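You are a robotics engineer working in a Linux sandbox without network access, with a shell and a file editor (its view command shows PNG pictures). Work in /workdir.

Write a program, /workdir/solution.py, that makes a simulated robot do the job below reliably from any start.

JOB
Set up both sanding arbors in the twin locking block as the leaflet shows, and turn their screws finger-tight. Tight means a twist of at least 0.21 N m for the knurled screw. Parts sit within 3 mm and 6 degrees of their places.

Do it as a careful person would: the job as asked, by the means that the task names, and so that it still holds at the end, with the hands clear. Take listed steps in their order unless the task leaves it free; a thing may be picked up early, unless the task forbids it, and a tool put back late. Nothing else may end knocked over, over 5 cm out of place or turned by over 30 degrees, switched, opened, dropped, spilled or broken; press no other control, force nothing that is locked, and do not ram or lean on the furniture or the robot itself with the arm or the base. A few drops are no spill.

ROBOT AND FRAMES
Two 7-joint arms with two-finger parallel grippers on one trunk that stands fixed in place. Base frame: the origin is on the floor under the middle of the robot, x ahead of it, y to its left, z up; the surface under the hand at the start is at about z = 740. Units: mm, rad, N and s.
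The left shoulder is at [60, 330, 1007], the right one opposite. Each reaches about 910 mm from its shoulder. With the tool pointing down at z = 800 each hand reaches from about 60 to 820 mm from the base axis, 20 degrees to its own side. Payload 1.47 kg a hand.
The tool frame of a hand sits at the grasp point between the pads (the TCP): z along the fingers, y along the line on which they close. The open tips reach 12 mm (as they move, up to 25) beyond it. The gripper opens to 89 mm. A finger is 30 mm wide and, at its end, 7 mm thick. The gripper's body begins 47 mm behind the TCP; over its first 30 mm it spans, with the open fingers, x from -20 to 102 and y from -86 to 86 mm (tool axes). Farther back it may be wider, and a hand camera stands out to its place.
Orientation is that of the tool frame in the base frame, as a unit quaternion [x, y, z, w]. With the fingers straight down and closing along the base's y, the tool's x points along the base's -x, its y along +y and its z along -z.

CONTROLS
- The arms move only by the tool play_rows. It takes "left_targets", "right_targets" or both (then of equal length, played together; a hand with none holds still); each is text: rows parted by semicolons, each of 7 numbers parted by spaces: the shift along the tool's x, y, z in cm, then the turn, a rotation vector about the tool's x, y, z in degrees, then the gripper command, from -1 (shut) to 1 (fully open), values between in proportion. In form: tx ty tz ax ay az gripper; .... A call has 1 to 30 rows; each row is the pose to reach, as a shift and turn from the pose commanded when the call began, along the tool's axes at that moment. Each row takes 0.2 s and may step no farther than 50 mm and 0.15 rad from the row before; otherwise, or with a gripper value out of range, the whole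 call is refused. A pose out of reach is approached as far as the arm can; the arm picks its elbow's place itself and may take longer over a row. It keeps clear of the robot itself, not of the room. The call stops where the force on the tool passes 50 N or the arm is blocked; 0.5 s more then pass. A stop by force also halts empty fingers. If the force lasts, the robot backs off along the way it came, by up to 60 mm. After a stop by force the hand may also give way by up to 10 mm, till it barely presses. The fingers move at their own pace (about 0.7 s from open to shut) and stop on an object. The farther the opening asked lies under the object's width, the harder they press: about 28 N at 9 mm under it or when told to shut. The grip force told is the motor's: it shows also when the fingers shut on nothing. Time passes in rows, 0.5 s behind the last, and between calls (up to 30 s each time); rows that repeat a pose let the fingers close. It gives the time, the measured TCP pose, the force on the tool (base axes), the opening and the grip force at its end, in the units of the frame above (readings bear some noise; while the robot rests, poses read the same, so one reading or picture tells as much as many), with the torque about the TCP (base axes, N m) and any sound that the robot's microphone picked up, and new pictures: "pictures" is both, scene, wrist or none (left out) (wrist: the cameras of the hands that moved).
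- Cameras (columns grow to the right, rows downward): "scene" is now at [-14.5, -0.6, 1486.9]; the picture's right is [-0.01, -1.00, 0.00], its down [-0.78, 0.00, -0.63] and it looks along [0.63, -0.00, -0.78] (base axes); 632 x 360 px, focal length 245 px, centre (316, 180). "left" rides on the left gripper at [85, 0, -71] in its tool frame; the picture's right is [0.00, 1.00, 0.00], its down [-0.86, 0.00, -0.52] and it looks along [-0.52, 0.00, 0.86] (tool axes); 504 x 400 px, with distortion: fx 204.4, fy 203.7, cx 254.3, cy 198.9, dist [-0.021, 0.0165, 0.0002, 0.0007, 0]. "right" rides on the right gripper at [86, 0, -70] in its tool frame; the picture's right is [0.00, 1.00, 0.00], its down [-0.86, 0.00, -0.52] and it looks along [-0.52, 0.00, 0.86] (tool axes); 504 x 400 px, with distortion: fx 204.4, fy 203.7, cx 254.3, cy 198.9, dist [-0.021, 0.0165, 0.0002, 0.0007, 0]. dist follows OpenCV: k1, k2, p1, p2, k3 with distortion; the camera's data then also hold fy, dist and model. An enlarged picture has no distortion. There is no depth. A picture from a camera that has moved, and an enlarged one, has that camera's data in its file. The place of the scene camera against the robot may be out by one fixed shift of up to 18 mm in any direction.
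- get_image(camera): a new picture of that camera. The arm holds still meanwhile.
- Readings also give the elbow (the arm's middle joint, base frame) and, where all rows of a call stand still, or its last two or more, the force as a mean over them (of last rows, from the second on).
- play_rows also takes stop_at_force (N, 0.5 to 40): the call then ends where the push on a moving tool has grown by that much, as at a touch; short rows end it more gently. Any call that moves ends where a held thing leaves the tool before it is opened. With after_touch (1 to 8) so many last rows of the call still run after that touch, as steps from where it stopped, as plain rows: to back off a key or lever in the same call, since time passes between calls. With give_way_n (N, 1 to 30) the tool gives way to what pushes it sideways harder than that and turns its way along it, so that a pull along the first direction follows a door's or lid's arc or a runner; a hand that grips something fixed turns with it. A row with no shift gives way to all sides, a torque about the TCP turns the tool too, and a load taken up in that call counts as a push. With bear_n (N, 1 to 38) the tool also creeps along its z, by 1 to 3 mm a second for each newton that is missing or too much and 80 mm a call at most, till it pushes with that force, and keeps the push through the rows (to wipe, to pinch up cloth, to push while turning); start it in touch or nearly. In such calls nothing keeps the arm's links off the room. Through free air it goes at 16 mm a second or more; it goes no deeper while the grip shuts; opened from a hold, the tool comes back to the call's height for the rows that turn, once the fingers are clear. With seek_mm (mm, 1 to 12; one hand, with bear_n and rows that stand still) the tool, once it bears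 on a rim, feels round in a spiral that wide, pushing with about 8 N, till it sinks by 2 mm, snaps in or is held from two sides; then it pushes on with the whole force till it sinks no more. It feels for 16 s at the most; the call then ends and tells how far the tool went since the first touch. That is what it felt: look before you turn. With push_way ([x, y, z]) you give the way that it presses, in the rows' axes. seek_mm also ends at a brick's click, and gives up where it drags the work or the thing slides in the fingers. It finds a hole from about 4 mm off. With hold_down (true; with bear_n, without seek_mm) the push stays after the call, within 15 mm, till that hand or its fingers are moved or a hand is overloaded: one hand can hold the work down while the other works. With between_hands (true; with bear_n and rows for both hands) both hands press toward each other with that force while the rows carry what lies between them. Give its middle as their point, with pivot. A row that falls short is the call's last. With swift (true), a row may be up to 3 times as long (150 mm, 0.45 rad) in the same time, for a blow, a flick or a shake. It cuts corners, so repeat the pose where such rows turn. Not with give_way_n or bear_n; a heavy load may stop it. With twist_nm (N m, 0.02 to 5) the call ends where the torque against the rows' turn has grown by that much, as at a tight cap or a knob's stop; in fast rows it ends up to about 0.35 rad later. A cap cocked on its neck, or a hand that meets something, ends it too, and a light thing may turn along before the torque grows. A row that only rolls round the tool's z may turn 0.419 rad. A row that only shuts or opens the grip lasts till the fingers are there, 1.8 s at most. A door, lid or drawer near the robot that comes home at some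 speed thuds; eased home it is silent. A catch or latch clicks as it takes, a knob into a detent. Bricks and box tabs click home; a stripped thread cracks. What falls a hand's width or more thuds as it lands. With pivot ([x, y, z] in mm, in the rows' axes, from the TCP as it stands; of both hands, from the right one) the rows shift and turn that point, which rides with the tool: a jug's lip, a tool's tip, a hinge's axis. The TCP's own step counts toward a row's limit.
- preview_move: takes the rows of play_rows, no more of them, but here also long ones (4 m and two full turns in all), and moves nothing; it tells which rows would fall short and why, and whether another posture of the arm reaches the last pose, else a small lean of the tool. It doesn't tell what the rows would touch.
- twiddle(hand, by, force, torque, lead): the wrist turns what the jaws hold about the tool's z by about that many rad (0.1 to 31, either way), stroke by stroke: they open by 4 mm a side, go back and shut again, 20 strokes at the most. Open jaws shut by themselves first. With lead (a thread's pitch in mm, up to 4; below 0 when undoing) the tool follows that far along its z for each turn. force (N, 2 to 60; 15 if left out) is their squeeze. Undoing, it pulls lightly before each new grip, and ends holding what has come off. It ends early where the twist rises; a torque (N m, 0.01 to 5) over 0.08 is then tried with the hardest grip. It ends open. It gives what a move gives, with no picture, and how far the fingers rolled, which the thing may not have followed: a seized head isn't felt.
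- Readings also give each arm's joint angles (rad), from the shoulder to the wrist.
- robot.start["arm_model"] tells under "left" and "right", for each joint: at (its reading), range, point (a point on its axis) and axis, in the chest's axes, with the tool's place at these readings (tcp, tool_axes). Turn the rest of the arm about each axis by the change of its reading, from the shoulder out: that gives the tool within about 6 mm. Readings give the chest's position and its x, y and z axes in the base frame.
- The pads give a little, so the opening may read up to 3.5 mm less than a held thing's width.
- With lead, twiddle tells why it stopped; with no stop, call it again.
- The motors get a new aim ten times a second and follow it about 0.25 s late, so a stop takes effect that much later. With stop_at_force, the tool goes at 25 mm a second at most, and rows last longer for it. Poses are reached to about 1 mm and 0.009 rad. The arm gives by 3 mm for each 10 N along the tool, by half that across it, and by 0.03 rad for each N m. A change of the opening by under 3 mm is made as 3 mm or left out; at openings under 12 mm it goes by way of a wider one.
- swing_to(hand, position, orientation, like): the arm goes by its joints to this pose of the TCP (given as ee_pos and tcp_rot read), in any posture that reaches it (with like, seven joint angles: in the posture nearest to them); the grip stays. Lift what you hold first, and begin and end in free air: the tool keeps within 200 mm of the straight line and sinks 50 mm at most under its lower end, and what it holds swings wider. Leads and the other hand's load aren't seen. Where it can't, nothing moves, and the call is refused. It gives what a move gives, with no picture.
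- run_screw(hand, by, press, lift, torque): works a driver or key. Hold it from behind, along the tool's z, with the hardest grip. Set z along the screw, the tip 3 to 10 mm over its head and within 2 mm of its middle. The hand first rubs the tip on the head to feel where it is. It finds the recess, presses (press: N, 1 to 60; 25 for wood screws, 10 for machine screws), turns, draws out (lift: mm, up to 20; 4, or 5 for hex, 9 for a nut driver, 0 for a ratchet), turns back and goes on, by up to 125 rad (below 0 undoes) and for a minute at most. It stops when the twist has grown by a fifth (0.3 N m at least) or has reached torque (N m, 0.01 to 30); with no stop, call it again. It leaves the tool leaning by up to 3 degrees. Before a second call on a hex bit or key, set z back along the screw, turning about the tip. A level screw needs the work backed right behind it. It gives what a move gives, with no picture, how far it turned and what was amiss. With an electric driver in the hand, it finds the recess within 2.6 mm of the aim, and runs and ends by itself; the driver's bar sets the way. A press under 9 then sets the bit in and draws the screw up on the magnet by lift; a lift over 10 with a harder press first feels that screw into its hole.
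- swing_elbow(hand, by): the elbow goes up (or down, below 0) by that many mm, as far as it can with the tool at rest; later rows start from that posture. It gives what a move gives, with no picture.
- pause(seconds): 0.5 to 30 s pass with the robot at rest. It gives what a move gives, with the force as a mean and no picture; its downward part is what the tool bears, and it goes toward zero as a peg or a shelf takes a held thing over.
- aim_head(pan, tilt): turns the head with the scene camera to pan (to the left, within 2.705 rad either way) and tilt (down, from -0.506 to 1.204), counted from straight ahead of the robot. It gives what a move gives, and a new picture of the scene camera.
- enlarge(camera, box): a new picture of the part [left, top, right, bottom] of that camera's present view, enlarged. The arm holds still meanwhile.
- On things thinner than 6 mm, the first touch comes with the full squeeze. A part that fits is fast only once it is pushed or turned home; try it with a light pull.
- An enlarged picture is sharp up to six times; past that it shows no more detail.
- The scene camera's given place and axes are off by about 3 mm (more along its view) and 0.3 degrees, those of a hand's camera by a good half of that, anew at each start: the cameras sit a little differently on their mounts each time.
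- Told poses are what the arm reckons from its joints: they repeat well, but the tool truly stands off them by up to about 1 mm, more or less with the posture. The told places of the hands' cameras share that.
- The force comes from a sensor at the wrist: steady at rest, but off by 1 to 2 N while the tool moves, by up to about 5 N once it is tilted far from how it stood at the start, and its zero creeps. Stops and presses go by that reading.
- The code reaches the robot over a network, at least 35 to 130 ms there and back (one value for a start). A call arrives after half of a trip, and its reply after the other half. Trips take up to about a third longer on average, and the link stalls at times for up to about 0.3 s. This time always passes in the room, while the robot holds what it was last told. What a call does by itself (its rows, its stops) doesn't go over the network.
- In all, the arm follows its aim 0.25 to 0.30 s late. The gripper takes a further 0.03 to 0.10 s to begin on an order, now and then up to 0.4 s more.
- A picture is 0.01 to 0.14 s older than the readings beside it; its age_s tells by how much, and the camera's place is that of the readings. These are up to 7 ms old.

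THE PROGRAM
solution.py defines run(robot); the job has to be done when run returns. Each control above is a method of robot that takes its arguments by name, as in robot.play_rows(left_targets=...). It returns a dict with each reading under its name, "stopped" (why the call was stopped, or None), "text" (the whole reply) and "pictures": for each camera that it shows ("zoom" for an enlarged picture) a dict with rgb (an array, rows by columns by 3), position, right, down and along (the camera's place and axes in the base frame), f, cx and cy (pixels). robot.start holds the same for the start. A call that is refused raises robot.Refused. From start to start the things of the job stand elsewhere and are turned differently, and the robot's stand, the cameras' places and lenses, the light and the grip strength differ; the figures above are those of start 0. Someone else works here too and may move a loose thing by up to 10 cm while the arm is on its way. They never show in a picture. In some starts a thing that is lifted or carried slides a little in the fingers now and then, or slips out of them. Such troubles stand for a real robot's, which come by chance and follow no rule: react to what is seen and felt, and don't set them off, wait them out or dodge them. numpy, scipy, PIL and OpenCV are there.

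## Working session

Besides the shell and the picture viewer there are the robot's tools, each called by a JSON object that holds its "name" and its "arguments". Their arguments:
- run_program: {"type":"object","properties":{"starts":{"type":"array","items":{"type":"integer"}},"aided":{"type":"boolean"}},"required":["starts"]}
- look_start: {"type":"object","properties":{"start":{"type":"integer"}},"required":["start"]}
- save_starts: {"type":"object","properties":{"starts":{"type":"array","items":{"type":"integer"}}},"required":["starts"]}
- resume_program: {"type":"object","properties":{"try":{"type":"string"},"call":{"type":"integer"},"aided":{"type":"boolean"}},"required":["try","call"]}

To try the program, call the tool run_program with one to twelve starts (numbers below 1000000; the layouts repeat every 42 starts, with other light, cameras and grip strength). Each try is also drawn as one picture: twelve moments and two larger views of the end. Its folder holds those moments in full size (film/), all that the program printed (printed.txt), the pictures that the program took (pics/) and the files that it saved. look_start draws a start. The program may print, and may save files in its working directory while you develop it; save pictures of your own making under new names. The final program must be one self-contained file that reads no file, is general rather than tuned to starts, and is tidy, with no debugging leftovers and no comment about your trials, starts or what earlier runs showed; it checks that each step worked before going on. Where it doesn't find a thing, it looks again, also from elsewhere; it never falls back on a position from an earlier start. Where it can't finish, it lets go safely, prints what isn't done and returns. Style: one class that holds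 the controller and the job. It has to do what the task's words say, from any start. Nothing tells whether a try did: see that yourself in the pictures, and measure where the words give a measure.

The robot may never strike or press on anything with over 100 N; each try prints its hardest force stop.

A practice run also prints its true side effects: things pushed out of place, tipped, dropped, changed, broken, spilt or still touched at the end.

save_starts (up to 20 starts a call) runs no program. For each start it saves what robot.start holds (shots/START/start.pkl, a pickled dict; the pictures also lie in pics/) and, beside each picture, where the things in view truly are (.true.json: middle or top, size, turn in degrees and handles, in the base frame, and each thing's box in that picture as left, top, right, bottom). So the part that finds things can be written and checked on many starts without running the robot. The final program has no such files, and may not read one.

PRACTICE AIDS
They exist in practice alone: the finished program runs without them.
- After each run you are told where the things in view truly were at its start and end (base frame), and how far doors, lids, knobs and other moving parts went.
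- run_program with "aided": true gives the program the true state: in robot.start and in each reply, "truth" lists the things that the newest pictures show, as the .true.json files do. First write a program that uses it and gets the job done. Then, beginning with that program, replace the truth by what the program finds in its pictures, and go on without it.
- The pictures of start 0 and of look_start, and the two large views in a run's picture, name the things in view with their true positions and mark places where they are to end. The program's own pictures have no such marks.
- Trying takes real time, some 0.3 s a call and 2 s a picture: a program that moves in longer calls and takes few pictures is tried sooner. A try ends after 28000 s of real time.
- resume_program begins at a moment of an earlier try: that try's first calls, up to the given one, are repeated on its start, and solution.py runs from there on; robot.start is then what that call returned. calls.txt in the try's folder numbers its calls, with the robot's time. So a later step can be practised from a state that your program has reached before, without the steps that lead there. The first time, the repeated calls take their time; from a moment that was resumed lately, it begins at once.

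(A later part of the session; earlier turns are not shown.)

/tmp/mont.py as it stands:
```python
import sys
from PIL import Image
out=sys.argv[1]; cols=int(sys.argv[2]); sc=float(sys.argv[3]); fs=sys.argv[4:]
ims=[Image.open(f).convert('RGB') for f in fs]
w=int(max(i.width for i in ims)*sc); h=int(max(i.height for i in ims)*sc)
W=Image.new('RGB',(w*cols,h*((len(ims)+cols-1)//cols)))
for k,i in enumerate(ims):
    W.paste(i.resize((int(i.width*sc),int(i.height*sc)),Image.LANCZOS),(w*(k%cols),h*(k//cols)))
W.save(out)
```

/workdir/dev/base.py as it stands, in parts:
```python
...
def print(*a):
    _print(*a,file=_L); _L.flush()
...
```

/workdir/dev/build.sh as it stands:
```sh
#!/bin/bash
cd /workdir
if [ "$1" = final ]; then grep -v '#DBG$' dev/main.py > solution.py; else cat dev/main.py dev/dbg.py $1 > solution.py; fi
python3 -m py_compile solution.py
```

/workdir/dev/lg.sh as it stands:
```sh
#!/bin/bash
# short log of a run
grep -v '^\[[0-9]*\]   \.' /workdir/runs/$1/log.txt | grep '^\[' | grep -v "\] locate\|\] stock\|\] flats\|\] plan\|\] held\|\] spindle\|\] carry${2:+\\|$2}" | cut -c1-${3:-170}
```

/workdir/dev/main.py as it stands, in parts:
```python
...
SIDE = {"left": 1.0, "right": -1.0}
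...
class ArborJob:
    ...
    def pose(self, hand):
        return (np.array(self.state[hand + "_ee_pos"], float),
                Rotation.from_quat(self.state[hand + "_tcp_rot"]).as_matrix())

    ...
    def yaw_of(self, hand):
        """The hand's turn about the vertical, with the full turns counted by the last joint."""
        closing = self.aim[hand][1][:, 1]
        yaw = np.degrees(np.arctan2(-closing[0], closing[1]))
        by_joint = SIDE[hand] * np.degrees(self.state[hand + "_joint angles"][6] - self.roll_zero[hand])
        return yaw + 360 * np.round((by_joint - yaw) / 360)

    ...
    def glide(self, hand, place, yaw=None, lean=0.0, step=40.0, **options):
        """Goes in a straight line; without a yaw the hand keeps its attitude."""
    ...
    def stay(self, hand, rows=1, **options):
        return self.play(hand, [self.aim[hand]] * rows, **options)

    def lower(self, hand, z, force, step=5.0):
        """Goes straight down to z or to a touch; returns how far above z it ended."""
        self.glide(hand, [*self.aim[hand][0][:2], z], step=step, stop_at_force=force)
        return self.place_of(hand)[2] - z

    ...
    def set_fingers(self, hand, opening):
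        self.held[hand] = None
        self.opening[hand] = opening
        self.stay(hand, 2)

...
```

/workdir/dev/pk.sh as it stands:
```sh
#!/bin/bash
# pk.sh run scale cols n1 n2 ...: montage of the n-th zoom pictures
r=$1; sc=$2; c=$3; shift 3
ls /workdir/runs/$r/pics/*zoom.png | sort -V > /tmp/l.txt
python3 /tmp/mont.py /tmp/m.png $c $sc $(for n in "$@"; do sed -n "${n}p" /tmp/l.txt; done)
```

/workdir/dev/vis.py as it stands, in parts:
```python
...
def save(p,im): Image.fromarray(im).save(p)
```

```bash
cd /workdir; dev/pk.sh 012_start4 0.7 2 77 78; cp /tmp/m.png /tmp/m1.png; dev/pk.sh 012_start18 0.7 2 60 61; python3 -c "
from PIL import Image
a,b=Image.open('/tmp/m1.png'),Image.open('/tmp/m.png'); c=Image.new('RGB',(max(a.width,b.width),a.height+b.height)); c.paste(a,(0,0)); c.paste(b,(0,a.height)); c.save('/tmp/m.png')"; dev/lg.sh 012_start9 'landed\|moved in\|=== \|calib\|grasp\|placed' | sed -n '9,22p'; dev/lg.sh 012_start4 'landed\|moved in\|=== \|calib\|grasp\|placed' | grep "left\|touch\|pressed" | tr '\n' ';'
```

```text
[178] left 0.1
[187] touch black ring 0.09 [0.1, -0.1, 1.1]
[210] SETBACK Missing('the bearing is no longer there')
[251] left 22.9
[253] left after push 21.0
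[261] touch bearing 21.29 [0.4, 0.2, 0.8]
[262] pressed 12 21.19
[264] pressed 24 17.39
[265] pressed 38 4.09
[306] left 0.7
[315] touch silver ring -0.01 [0.2, 0.2, 1.1]
[346] left 0.2
[354] touch blue drum -0.01 [0.2, 0.4, 0.9]
[388] left 3.3
[4] UNTANGLE left [0.682, -0.766, -0.599, 2.222, -0.401, 1.588, -2.347] [0.024, -0.597, -0.183, 2.248, -0.103, 1.48, -2.684];[97] arbor left -0.02;[128] arbor left -0.04;[193] left 0.2;[203] touch black ring 0.39 [-0.7, 0.2, 3.8];[247] left 23.2;[249] left after push 20.9;[257] touch bearing 21.89 [0.2, -0.3, 0.4];[258] pressed 12 21.69;[260] pressed 24 18.49;[262] pressed 38 9.39;[306] left 0.6;[316] touch silver ring 0.69 [-0.1, 0.4, 0.3];[346] left 47.5;[352] left after seek 0.1;[361] touch blue drum 0.39 [0.1, 0.9, 0.3];[398] left 9.3;[401] left after push 8.9;[409] touch silver ring 9.69 [0.6, -0.2, 0.0];[410] pressed 12 9.19;[412] pressed 24 7.49;[413] pressed 38 0.69;[450] left 0.4;[458] touch red drum 0.49 [-0.5, 0.4, 3.1];[490] left 0.41;[499] touch silver ring 0.49 [0.3, 0.8, 0.4];[532] left 17.7;[550] left after seek 12.3;[552] left after push 4.7;[561] touch green drum 0.49 [-1.7, -0.2, 4.2];[595] left 0.4;[602] touch washer 0.69 [0.9, -0.5, -0.1];[639] left 0.6;[645] touch washer 2.19 [-1.2, 0.0, 3.6];[647] pressed 12 1.19;[649] pressed 24 -7.11;
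```

View /tmp/m.png

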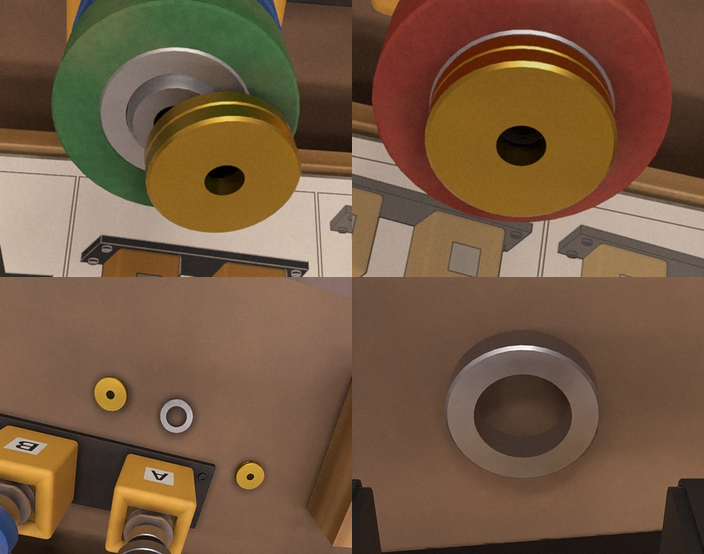

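```bash
cd /workdir; awk '/STEP A bearing/,/STEP B silver/' runs/012_start4/log.txt | grep -A8 "moved in" | sed 's/ j \[[^]]*\]//' | cut -c1-150; awk '$2>243 && $2<249' runs/012_start4/calls.txt
cat > dev/probe.py <<'E'

class Probe(ArborJob):
    def __init__(self, robot, opening):
        self.robot = robot; self.state = robot.start
        self.aim = {h: self.pose(h) for h in SIDE}
        self.opening = dict(opening); self.held = {h: None for h in SIDE}
        self.roll_zero = {'left': -2.4, 'right': -2.4}
        self.shoulder = {h: np.array([60, 330 * SIDE[h], 1007.]) for h in SIDE}
E
cat > /tmp/p.py <<'E'
def run(robot):
    j = Probe(robot, dict(left=0, right=50)); h = 'left'
    p0 = j.aim[h][0].copy(); y0 = j.yaw_of(h)
    j.lower(h, 938, 7)
    for dy in (0, 4, 8, 12, 16, 20, 25, 30):
        j.glide(h, [*j.aim[h][0][:2], 938], y0 + dy, step=5)
        j.lower(h, 922, 9, step=2); j.stay(h, 2)
        s = j.state
        print(dy, s['left_ee_pos'], s['left_ft_force'], s['left_torque'])
        j.glide(h, [*j.aim[h][0][:2], 938], step=2, stop_at_force=25)
        print('   up', j.state['left_ee_pos'], j.state['left_ft_force'], (j.state['stopped'] or '')[:40])
E
cat dev/probe.py /tmp/p.py > /tmp/pp.py; dev/build.sh /tmp/pp.py
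```

```text
[243] moved in hand [ 0.02  0.02 -0.04] -0.17
[244]   . l [598.2, 48.4, 959.7] yaw -7 F [0.1, -0.5, -1.3] Tz -0.02 w 48.9 27.6   
[244] landed off [-0.03 -0.43  0.  ]
[247]   . l [598.7, 48.6, 931.4] yaw -7 F [1.2, -1.4, -4.1] Tz -0.02 w 48.9 27.8 {'stop_at_force': 7} stopped in row 10 (left hand): the force on the 
[247]   . newkey stopped in row 10 (left hand) the force on the tool changed by as much as was asked; the commanded pose now li
[247] left 23.2
[249]   . l [599.0, 48.6, 929.1] yaw -7 F [0.3, -0.6, -2.4] Tz 0.0 w 48.4 27.3 {'stop_at_force': 16} stopped in row 8 (left hand): the force on the to
[249]   . newkey stopped in row 8 (left hand) the force on the tool changed by as much as was asked; the commanded pose now li
[249] left after push 20.9
147 243.3 s play_rows
148 243.4 s enlarge
149 244.6 s play_rows
150 247.2 s play_rows
```

{"name": "resume_program", "arguments": {"try": "012_start4", "call": 149}}

```text
start 4: the program ran to its end; ended at 305 s after 33 calls; force stops 0; side effects: ar bearing is still touched; picture: runs/013_start4/film.png
truly, at the start (base frame, mm): long arbor middle [499.0, 245.0, 835.0], turned -78.0 degrees; black distance ring middle [491.0, -82.0, 747.0], turned 108.0 degrees; guide bearing middle [437.0, 145.0, 746.0], turned 87.0 degrees; silver distance ring middle [496.0, -158.0, 744.0], turned 68.0 degrees; red sanding drum middle [438.0, -320.0, 750.0], turned 59.0 degrees; cup washer middle [512.0, 106.0, 745.0], turned 57.0 degrees; long arbor middle [587.0, 263.0, 835.0], turned -53.0 degrees; silver distance ring middle [437.0, 37.0, 744.0], turned 62.0 degrees; blue sanding drum middle [424.0, -178.0, 750.0], turned 101.0 degrees; silver distance ring middle [418.0, -33.0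, 744.0], turned 110.0 degrees; green polishing drum middle [571.0, -324.0, 749.0], turned 80.0 degrees; cup washer middle [498.0, -12.0, 745.0], turned 99.0 degrees; knurled screw middle [593.0, -189.0, 764.0], turned 90.0 degrees; knurled screw middle [593.0, -249.0, 764.0], turned 90.0 degrees; screw stand middle [593.0, -219.0, 753.0], turned -90.0 degrees; arbor stand middle [543.0, 254.0, 780.0], turned -78.0 degrees
truly, at the end (base frame, mm): long arbor middle [599.0, -83.0, 843.0], turned -88.0 degrees; black distance ring middle [598.0, 49.0, 883.0], turned 119.0 degrees; guide bearing middle [598.0, 49.0, 919.0], turned 97.0 degrees; silver distance ring middle [496.0, -158.0, 744.0], turned 68.0 degrees; red sanding drum middle [438.0, -320.0, 750.0], turned 59.0 degrees; cup washer middle [512.0, 106.0, 745.0], turned 57.0 degrees; long arbor middle [598.0, 49.0, 849.0], turned -85.0 degrees; silver distance ring middle [437.0, 37.0, 744.0], turned 62.0 degrees; blue sanding drum middle [424.0, -178.0, 750.0], turned 101.0 degrees; silver distance ring middle [418.0, -33.0, 744.0], turned 110.0 degrees; green polishing drum middle [571.0, -324.0, 749.0], turned 80.0 degrees; cup washer middle [498.0, -12.0, 745.0], turned 99.0 degrees; knurled screw middle [593.0, -189.0, 764.0], turned 90.0 degrees; knurled screw middle [593.0, -249.0, 764.0], turned 90.0 degrees; arbor leaflet middle [787.0, -17.0, 953.0], turned -90.0 degrees; arbor stand middle [543.0, 254.0, 780.0], turned -78.0 degrees
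truly, parts that move: left sprung finger turns from 0 (shut) to 16 (open) degrees: -0 at the start, -0 to -0 on the way, -0 at the end; brown mailer left inner wall turns from 90 (shut) to 0 (open) degrees: 0 at the start, 0 to 0 on the way, 0 at the end; brown mailer left wall top turns from 90 (shut) to 0 (open) degrees: 0 at the start, 0 to 0 on the way, 0 at the end
0 [598.6, 48.6, 931.1] [0.1, -0.2, -0.3] [0.1, 0.0, -0.02]
   up [598.0, 48.5, 935.8] [0.3, -0.9, -8.2] 
4 [598.6, 48.5, 931.3] [-0.5, 0.2, -1.1] [0.03, 0.04, -0.03]
   up [598.5, 48.9, 939.0] [0.1, -0.1, -1.6] 
8 [598.5, 48.9, 921.6] [0.2, -0.4, -1.4] [0.05, 0.02, -0.01]
   up [598.5, 48.8, 938.3] [0.0, -0.3, -1.9] 
12 [598.6, 49.3, 922.0] [0.6, -0.4, -1.8] [0.05, 0.09, -0.01]
   up [598.4, 49.0, 938.0] [0.3, -0.3, -1.5] 
16 [598.7, 48.9, 922.1] [0.1, -0.5, -1.7] [0.06, 0.01, 0.0]
   up [598.6, 48.8, 937.8] [0.5, -0.7, -1.9] 
20 [598.8, 48.9, 921.8] [0.3, -0.5, -1.6] [0.06, 0.05, -0.01]
   up [598.6, 49.1, 938.3] [0.5, -1.0, -1.2] 
25 [598.5, 49.4, 931.4] [-0.2, -0.2, -0.1] [0.13, 0.06, -0.02]
   up [598.7, 48.9, 935.8] [0.1, -0.8, -8.5] 
30 [598.9, 49.0, 931.8] [-0.1, -0.2, -3.8] [0.07, 0.04, 0.0]
   up [598.5, 48.8, 936.7] [0.3, -0.8, -8.6]
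```

```bash
cd /workdir
grep -n twiddle runs/012_start9/calls.txt; grep -B1 -A0 TWIDDLE runs/012_start9/log.txt | cut -c1-200 | tail -n 5
cat > /tmp/p.py <<'E'
def run(robot):
    j = Probe(robot, dict(left=60, right=robot.start['right_grip_width'])); h = 'right'
    print(robot.start['text'][-700:])
    j.set_fingers(h, 0); j.stay(h, 2); y0 = j.yaw_of(h); t0 = j.state['right_torque'][2]
    out = []
    for k in range(1, 22):
        j.glide(h, j.aim[h][0], y0 - 1.5 * k); j.stay(h, 2)
        r = j.pose(h)[1][:, 1]
        out.append('%.1f:%.2f%s' % ((np.degrees(np.arctan2(-r[0], r[1])) - y0 + 180) % 360 - 180, j.state['right_torque'][2] - t0, j.state.get('heard', '')))
    print(' '.join(out))
    j.set_fingers(h, 40)
    for t in (0.3, 0.5, 0.8, 1.2):
        s = robot.twiddle(hand=h, by=2, force=15, torque=t, lead=1.25)
        print(t, s.get('fingers rolled'), s['stopped'], s.get('heard'))
E
cat dev/probe.py /tmp/p.py > /tmp/pp.py; dev/build.sh /tmp/pp.py
```

```text
441:441 723.4 s twiddle
448:448 794.4 s twiddle
455:455 829.8 s twiddle
492:492 954.8 s twiddle
500:500 1039.6 s twiddle
[954]   . r [599.0, -82.8, 967.9] yaw -325 F [0.2, 0.3, 0.6] Tz 0.01 w 41.6 0.0 j [0.7, 0.4, -0.3, 1.5, 0.2, 1.2, 2.9] 20.07  
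[954] TWIDDLE 20.07 7 None
--
[1039]   . r [598.2, -81.8, 963.9] yaw -201 F [0.5, 0.1, 0.7] Tz 0.01 w 42.0 0.0 j [0.4, 0.4, 0.0, 1.5, -0.0, 1.2, 0.8] 17.82 the twist at the wrist rose to the torque asked for 
[1039] TWIDDLE 17.82 8 the twist at the wrist rose to the torque asked for
```

{"name": "resume_program", "arguments": {"try": "012_start9", "call": 500}}

```text
start 9: the program ran to its end; ended at 1149 s after 49 calls; force stops 0; side effects: none; picture: runs/014_start9/film.png
truly, at the start (base frame, mm): long arbor middle [501.0, 274.0, 835.0], turned -104.0 degrees; black distance ring middle [489.0, -82.0, 747.0], turned 102.0 degrees; guide bearing middle [447.0, 148.0, 746.0], turned 105.0 degrees; silver distance ring middle [571.0, -198.0, 744.0], turned 95.0 degrees; red sanding drum middle [420.0, -300.0, 750.0], turned 82.0 degrees; cup washer middle [518.0, 110.0, 745.0], turned 87.0 degrees; long arbor middle [588.0, 252.0, 835.0], turned -79.0 degrees; silver distance ring middle [450.0, 48.0, 744.0], turned 95.0 degrees; blue sanding drum middle [443.0, -210.0, 750.0], turned 77.0 degrees; silver distance ring middle [404.0, -63.0, 744.0], turned 93.0 degrees; green polishing drum middle [540.0, -318.0, 749.0], turned 106.0 degrees; cup washer middle [485.0, -17.0, 745.0], turned 76.0 degrees; knurled screw middle [702.0, -276.0, 764.0], turned 84.0 degrees; knurled screw middle [696.0, -336.0, 764.0], turned 84.0 degrees; arbor stand middle [544.0, 263.0, 780.0], turned -104.0 degrees; scrap tray middle [518.0, 473.0, 755.0], turned -90.0 degrees
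truly, at the end (base frame, mm): long arbor middle [598.0, 49.0, 843.0], turned -93.0 degrees; black distance ring middle [598.0, 49.0, 877.0], turned 104.0 degrees; guide bearing middle [598.0, 49.0, 891.0], turned 20.0 degrees; silver distance ring middle [598.0, -83.0, 903.0], turned 123.0 degrees; red sanding drum middle [598.0, 49.0, 916.0], turned 109.0 degrees; cup washer middle [598.0, -83.0, 930.0], turned 96.0 degrees; long arbor middle [598.0, -83.0, 843.0], turned -95.0 degrees; silver distance ring middle [598.0, 49.0, 901.0], turned 99.0 degrees; blue sanding drum middle [598.0, -83.0, 889.0], turned 71.0 degrees; silver distance ring middle [598.0, -83.0, 874.0], turned 70.0 degrees; green polishing drum middle [598.0, -83.0, 916.0], turned 108.0 degrees; cup washer middle [598.0, 49.0, 931.0], turned 70.0 degrees; knurled screw middle [598.0, -83.0, 934.0], turned 35.0 degrees; knurled screw middle [598.0, 49.0, 934.0], turned 72.0 degrees; arbor leaflet middle [787.0, -17.0, 953.0], turned -90.0 degrees; screw stand middle [699.0, -306.0, 753.0], turned -96.0 degrees
truly, parts that move: left sprung finger turns from 0 (shut) to 16 (open) degrees: -0 at the start, -0 to -0 on the way, -0 at the end; brown mailer left inner wall turns from 90 (shut) to 0 (open) degrees: 0 at the start, 0 to 0 on the way, 0 at the end; brown mailer left wall top turns from 90 (shut) to 0 (open) degrees: 0 at the start, 0 to 0 on the way, 0 at the end; brown mailer left lid wing turns from 90 (shut) to 0 (open) degrees: 0 at the start, 0 to 0 on the way, 0 at the end
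h: 44.3
left_gripper_force: 0.0
left_joint angles: [-0.152, -0.581, -0.054, 2.243, -0.03, 1.48, -2.754]
left_elbow: [-56.0, 314.9, 1281.0]
right_ee_pos: [598.1, -81.9, 963.9]
right_tcp_rot: [0.983, -0.185, 0.006, -0.003]
right_ft_force: [0.5, 0.1, 0.7]
right_mean force: [0.41, 0.08, 0.5]
right_torque: [0.01, 0.08, 0.01]
right_grip_width: 42.0
right_gripper_force: 0.1
right_joint angles: [0.394, 0.41, 0.047, 1.511, -0.021, 1.206, 0.817]
right_elbow: [211.0, -264.0, 1255.1]
chest position: [0.2, 0.0, 1007.0]
chest axes: [[1.0, 0.0, 0.0], [0.0, 1.0, 0.0], [0.0, 0.0, 1.0]]
head pan, tilt: [0.068, 0.911]
fingers rolled: 17.82
strokes: 8
stopped: the twist at the wrist rose to the torque asked for
-1.1:0.07 -2.6:0.09 -4.6:0.11 -6.1:0.12 -7.5:0.12 -9.1:0.12 -10.6:0.11 -12.0:0.11 -13.7:0.11 -15.0:0.12 -16.9:0.12 -18.1:0.13 -19.5:0.11 -21.2:0.12 -22.6:0.12 -24.0:0.12 -25.5:0.12 -27.4:0.11 -28.6:0.12 -30.0:0.13 -31.8:0.13
0.3 0.017 the twist at the wrist rose to the torque asked for None
0.5 0.279 the twist at the wrist rose to the torque asked for None
0.8 2.007 None None
1.2 2.007 None None
```

```bash
cd /workdir; cat > /tmp/p.py <<'E'
def run(robot):
    j = Probe(robot, dict(left=60, right=robot.start['right_grip_width'])); h = 'right'
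    def tr():
        s = robot.get_image(camera='right'); o = []
        for t in s['truth']:
            c = t.get('centre')
            if c and abs(c[1] + 83) < 4 and abs(c[0] - 598) < 4 and t['name'].split()[-1] in ('screw', 'washer', 'arbor'):
                o.append('%s z%.2f y%.1f' % (t['name'].split()[-1], c[2], t['yaw']))
        return o
    print(tr())
    j.set_fingers(h, 0); j.stay(h, 2); y0 = j.yaw_of(h); t0 = j.state['right_torque'][2]
    print(j.state['right_grip_width'], j.state['right_gripper_force'], tr())
    for k in (2, 5, 10, 20, 30, 45, 60):
        j.glide(h, j.aim[h][0], y0 - k); j.stay(h, 2)
        print(k, j.state['right_torque'], j.state['right_ft_force'], j.state['right_grip_width'], tr())
    j.set_fingers(h, 40)
    for t in (0.3, 0.3, 0.4, 0.5, 0.8):
        s = robot.twiddle(hand=h, by=2, force=15, torque=t, lead=1.25)
        print(t, s.get('fingers rolled'), s['stopped'], s.get('heard'), tr())
E
cat dev/probe.py /tmp/p.py > /tmp/pp.py; dev/build.sh /tmp/pp.py
```

```text
(no output)
```

{"name": "resume_program", "arguments": {"try": "012_start9", "call": 500, "aided": true}}

```text
start 9: the program ran to its end; ended at 1136 s after 36 calls; force stops 0; side effects: none; picture: runs/015_start9/film.png
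truly, at the start (base frame, mm): long arbor middle [501.0, 274.0, 835.0], turned -104.0 degrees; black distance ring middle [489.0, -82.0, 747.0], turned 102.0 degrees; guide bearing middle [447.0, 148.0, 746.0], turned 105.0 degrees; silver distance ring middle [571.0, -198.0, 744.0], turned 95.0 degrees; red sanding drum middle [420.0, -300.0, 750.0], turned 82.0 degrees; cup washer middle [518.0, 110.0, 745.0], turned 87.0 degrees; long arbor middle [588.0, 252.0, 835.0], turned -79.0 degrees; silver distance ring middle [450.0, 48.0, 744.0], turned 95.0 degrees; blue sanding drum middle [443.0, -210.0, 750.0], turned 77.0 degrees; silver distance ring middle [404.0, -63.0, 744.0], turned 93.0 degrees; green polishing drum middle [540.0, -318.0, 749.0], turned 106.0 degrees; cup washer middle [485.0, -17.0, 745.0], turned 76.0 degrees; knurled screw middle [702.0, -276.0, 764.0], turned 84.0 degrees; knurled screw middle [696.0, -336.0, 764.0], turned 84.0 degrees; arbor stand middle [544.0, 263.0, 780.0], turned -104.0 degrees; scrap tray middle [518.0, 473.0, 755.0], turned -90.0 degrees
truly, at the end (base frame, mm): long arbor middle [598.0, 49.0, 843.0], turned -93.0 degrees; black distance ring middle [598.0, 49.0, 877.0], turned 104.0 degrees; guide bearing middle [598.0, 49.0, 891.0], turned 20.0 degrees; red sanding drum middle [598.0, 49.0, 916.0], turned 109.0 degrees; cup washer middle [598.0, -83.0, 930.0], turned 102.0 degrees; long arbor middle [598.0, -83.0, 843.0], turned -95.0 degrees; silver distance ring middle [598.0, 49.0, 901.0], turned 99.0 degrees; blue sanding drum middle [598.0, -83.0, 889.0], turned 73.0 degrees; green polishing drum middle [598.0, -83.0, 916.0], turned 113.0 degrees; cup washer middle [598.0, 49.0, 931.0], turned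 70.0 degrees; knurled screw middle [598.0, -83.0, 934.0], turned 35.0 degrees; knurled screw middle [598.0, 49.0, 934.0], turned 72.0 degrees; arbor leaflet middle [787.0, -17.0, 953.0], turned -90.0 degrees; screw stand middle [699.0, -306.0, 753.0], turned -96.0 degrees; left sprung finger middle [537.0, 620.0, 849.0], turned to -0.0 degrees (shut 0.0, open 16.0); scrap tray middle [518.0, 473.0, 755.0], turned -90.0 degrees
truly, parts that move: left sprung finger turns from 0 (shut) to 16 (open) degrees: -0 at the start, -0 to -0 on the way, -0 at the end
['washer z931.00 y116.0', 'arbor z843.00 y-92.0', 'screw z934.00 y114.0']
26.9 27.9 ['washer z931.00 y116.0', 'arbor z844.00 y-92.0', 'screw z934.00 y114.0']
2 [0.12, -0.01, 0.06] [-0.4, 0.2, 0.5] 26.9 ['washer z931.00 y114.0', 'arbor z844.00 y-94.0', 'screw z934.00 y112.0']
5 [0.14, 0.03, 0.12] [-0.2, -0.4, 0.9] 27.3 ['washer z931.00 y113.0', 'arbor z844.00 y-95.0', 'screw z934.00 y109.0']
10 [0.01, 0.01, 0.11] [-0.1, -0.6, 0.6] 27.3 ['washer z931.00 y112.0', 'arbor z844.00 y-95.0', 'screw z934.00 y104.0']
20 [0.01, 0.0, 0.12] [-0.3, -0.2, 0.7] 27.3 ['washer z931.00 y111.0', 'arbor z844.00 y-95.0', 'screw z934.00 y94.0']
30 [0.0, 0.04, 0.13] [-0.2, -0.1, 0.8] 27.3 ['washer z931.00 y110.0', 'arbor z844.00 y-95.0', 'screw z934.00 y85.0']
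45 [-0.02, 0.05, 0.14] [0.4, 0.1, 0.8] 27.3 ['washer z930.00 y109.0', 'arbor z843.00 y-95.0', 'screw z934.00 y70.0']
60 [0.0, 0.05, 0.16] [0.4, 0.7, 0.8] 27.3 ['washer z930.00 y107.0', 'arbor z843.00 y-95.0', 'screw z934.00 y56.0']
0.3 0.017 the twist at the wrist rose to the torque asked for None ['washer z930.00 y109.0', 'arbor z843.00 y-92.0', 'screw z934.00 y51.0']
0.3 0.035 the twist at the wrist rose to the torque asked for None ['washer z930.00 y108.0', 'arbor z843.00 y-93.0', 'screw z934.00 y43.0']
0.4 0.436 the twist at the wrist rose to the torque asked for None ['washer z930.00 y106.0', 'arbor z843.00 y-94.0', 'screw z934.00 y40.0']
0.5 0.489 the twist at the wrist rose to the torque asked for None ['washer z930.00 y106.0', 'arbor z843.00 y-92.0', 'screw z934.00 y39.0']
0.8 2.007 None None ['washer z930.00 y102.0', 'arbor z843.00 y-95.0', 'screw z934.00 y35.0']
```

```bash
cd /workdir
cat > /tmp/p.py <<'E'
def run(robot):
    j = Probe(robot, dict(left=60, right=robot.start['right_grip_width'])); h = 'right'
    def tr():
        s = robot.get_image(camera='right'); o = []
        for t in s['truth']:
            c = t.get('centre')
            if c and abs(c[1] + 83) < 4 and abs(c[0] - 598) < 4 and t['name'].split()[-1] in ('screw', 'arbor'):
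                o.append('%.0f' % (t['yaw']))
        return ' '.join(o)
    j.set_fingers(h, 0); j.stay(h, 2); y0 = -201.0; y0 = j.yaw_of(h)
    def ang():
        r = j.pose(h)[1][:, 1]
        return round((y0 - np.degrees(np.arctan2(-r[0], r[1]))) % 360, 1)
    for k in (50, 60, 65, 70, 75, 80, 85, 90, 100, 110, 120):
        j.glide(h, j.aim[h][0], y0 - k); a = j.state['right_torque'][2]; j.stay(h, 3)
        print(ang(), a, j.state['right_torque'][2], j.state['right_grip_width'], j.state.get('heard', ''), tr())
    j.stay(h, 20); print(j.state['right_torque'][2])
    j.set_fingers(h, 40); print(j.state['right_torque'][2], tr())
E
cat dev/probe.py /tmp/p.py > /tmp/pp.py; dev/build.sh /tmp/pp.py
```

```text
(no output)
```

{"name": "resume_program", "arguments": {"try": "012_start9", "call": 500, "aided": true}}

```text
start 9: the program ran to its end; ended at 1072 s after 38 calls; force stops 0; side effects: none; picture: runs/016_start9/film.png
truly, at the start (base frame, mm): long arbor middle [501.0, 274.0, 835.0], turned -104.0 degrees; black distance ring middle [489.0, -82.0, 747.0], turned 102.0 degrees; guide bearing middle [447.0, 148.0, 746.0], turned 105.0 degrees; silver distance ring middle [571.0, -198.0, 744.0], turned 95.0 degrees; red sanding drum middle [420.0, -300.0, 750.0], turned 82.0 degrees; cup washer middle [518.0, 110.0, 745.0], turned 87.0 degrees; long arbor middle [588.0, 252.0, 835.0], turned -79.0 degrees; silver distance ring middle [450.0, 48.0, 744.0], turned 95.0 degrees; blue sanding drum middle [443.0, -210.0, 750.0], turned 77.0 degrees; silver distance ring middle [404.0, -63.0, 744.0], turned 93.0 degrees; green polishing drum middle [540.0, -318.0, 749.0], turned 106.0 degrees; cup washer middle [485.0, -17.0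, 745.0], turned 76.0 degrees; knurled screw middle [702.0, -276.0, 764.0], turned 84.0 degrees; knurled screw middle [696.0, -336.0, 764.0], turned 84.0 degrees; arbor stand middle [544.0, 263.0, 780.0], turned -104.0 degrees; scrap tray middle [518.0, 473.0, 755.0], turned -90.0 degrees
truly, at the end (base frame, mm): long arbor middle [598.0, 49.0, 843.0], turned -93.0 degrees; black distance ring middle [598.0, 49.0, 877.0], turned 104.0 degrees; guide bearing middle [598.0, 49.0, 891.0], turned 20.0 degrees; red sanding drum middle [598.0, 49.0, 916.0], turned 109.0 degrees; cup washer middle [598.0, -82.0, 930.0], turned 102.0 degrees; long arbor middle [598.0, -82.0, 843.0], turned -95.0 degrees; silver distance ring middle [598.0, 49.0, 901.0], turned 99.0 degrees; blue sanding drum middle [598.0, -82.0, 889.0], turned 73.0 degrees; green polishing drum middle [598.0, -82.0, 916.0], turned 113.0 degrees; cup washer middle [598.0, 49.0, 931.0], turned 70.0 degrees; knurled screw middle [598.0, -82.0, 934.0], turned 36.0 degrees; knurled screw middle [598.0, 49.0, 934.0], turned 72.0 degrees; arbor leaflet middle [787.0, -17.0, 953.0], turned -90.0 degrees; screw stand middle [699.0, -306.0, 753.0], turned -96.0 degrees; left sprung finger middle [537.0, 620.0, 849.0], turned to -0.0 degrees (shut 0.0, open 16.0); scrap tray middle [518.0, 473.0, 755.0], turned -90.0 degrees
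truly, parts that move: left sprung finger turns from 0 (shut) to 16 (open) degrees: -0 at the start, -0 to -0 on the way, -0 at the end
49.4 0.3 0.13 27.3  -95 66
59.9 0.36 0.14 27.3  -95 56
65.0 0.34 0.16 27.3  -95 52
70.1 0.37 0.16 27.3  -95 47
75.2 0.45 0.17 27.5  -95 43
80.1 0.33 0.18 27.5  -95 41
85.1 0.33 0.17 27.9  -95 40
90.0 0.26 0.15 27.9  -95 39
100.4 0.16 0.11 27.5  -95 38
109.9 0.37 0.18 27.3  -95 37
119.9 0.3 0.16 27.9  -95 36
0.16
0.01 -95 36
```

```bash
cd /workdir && wc -l dev/main.py && ls dev && ls
```

```text
1081 dev/main.py
base.py
build.sh
dbg.py
lg.sh
main.py
main_v1.py
off.py
pk.sh
probe.py
vis.py
__pycache__
dev
pics
runs
shots
solution.py
start0
```

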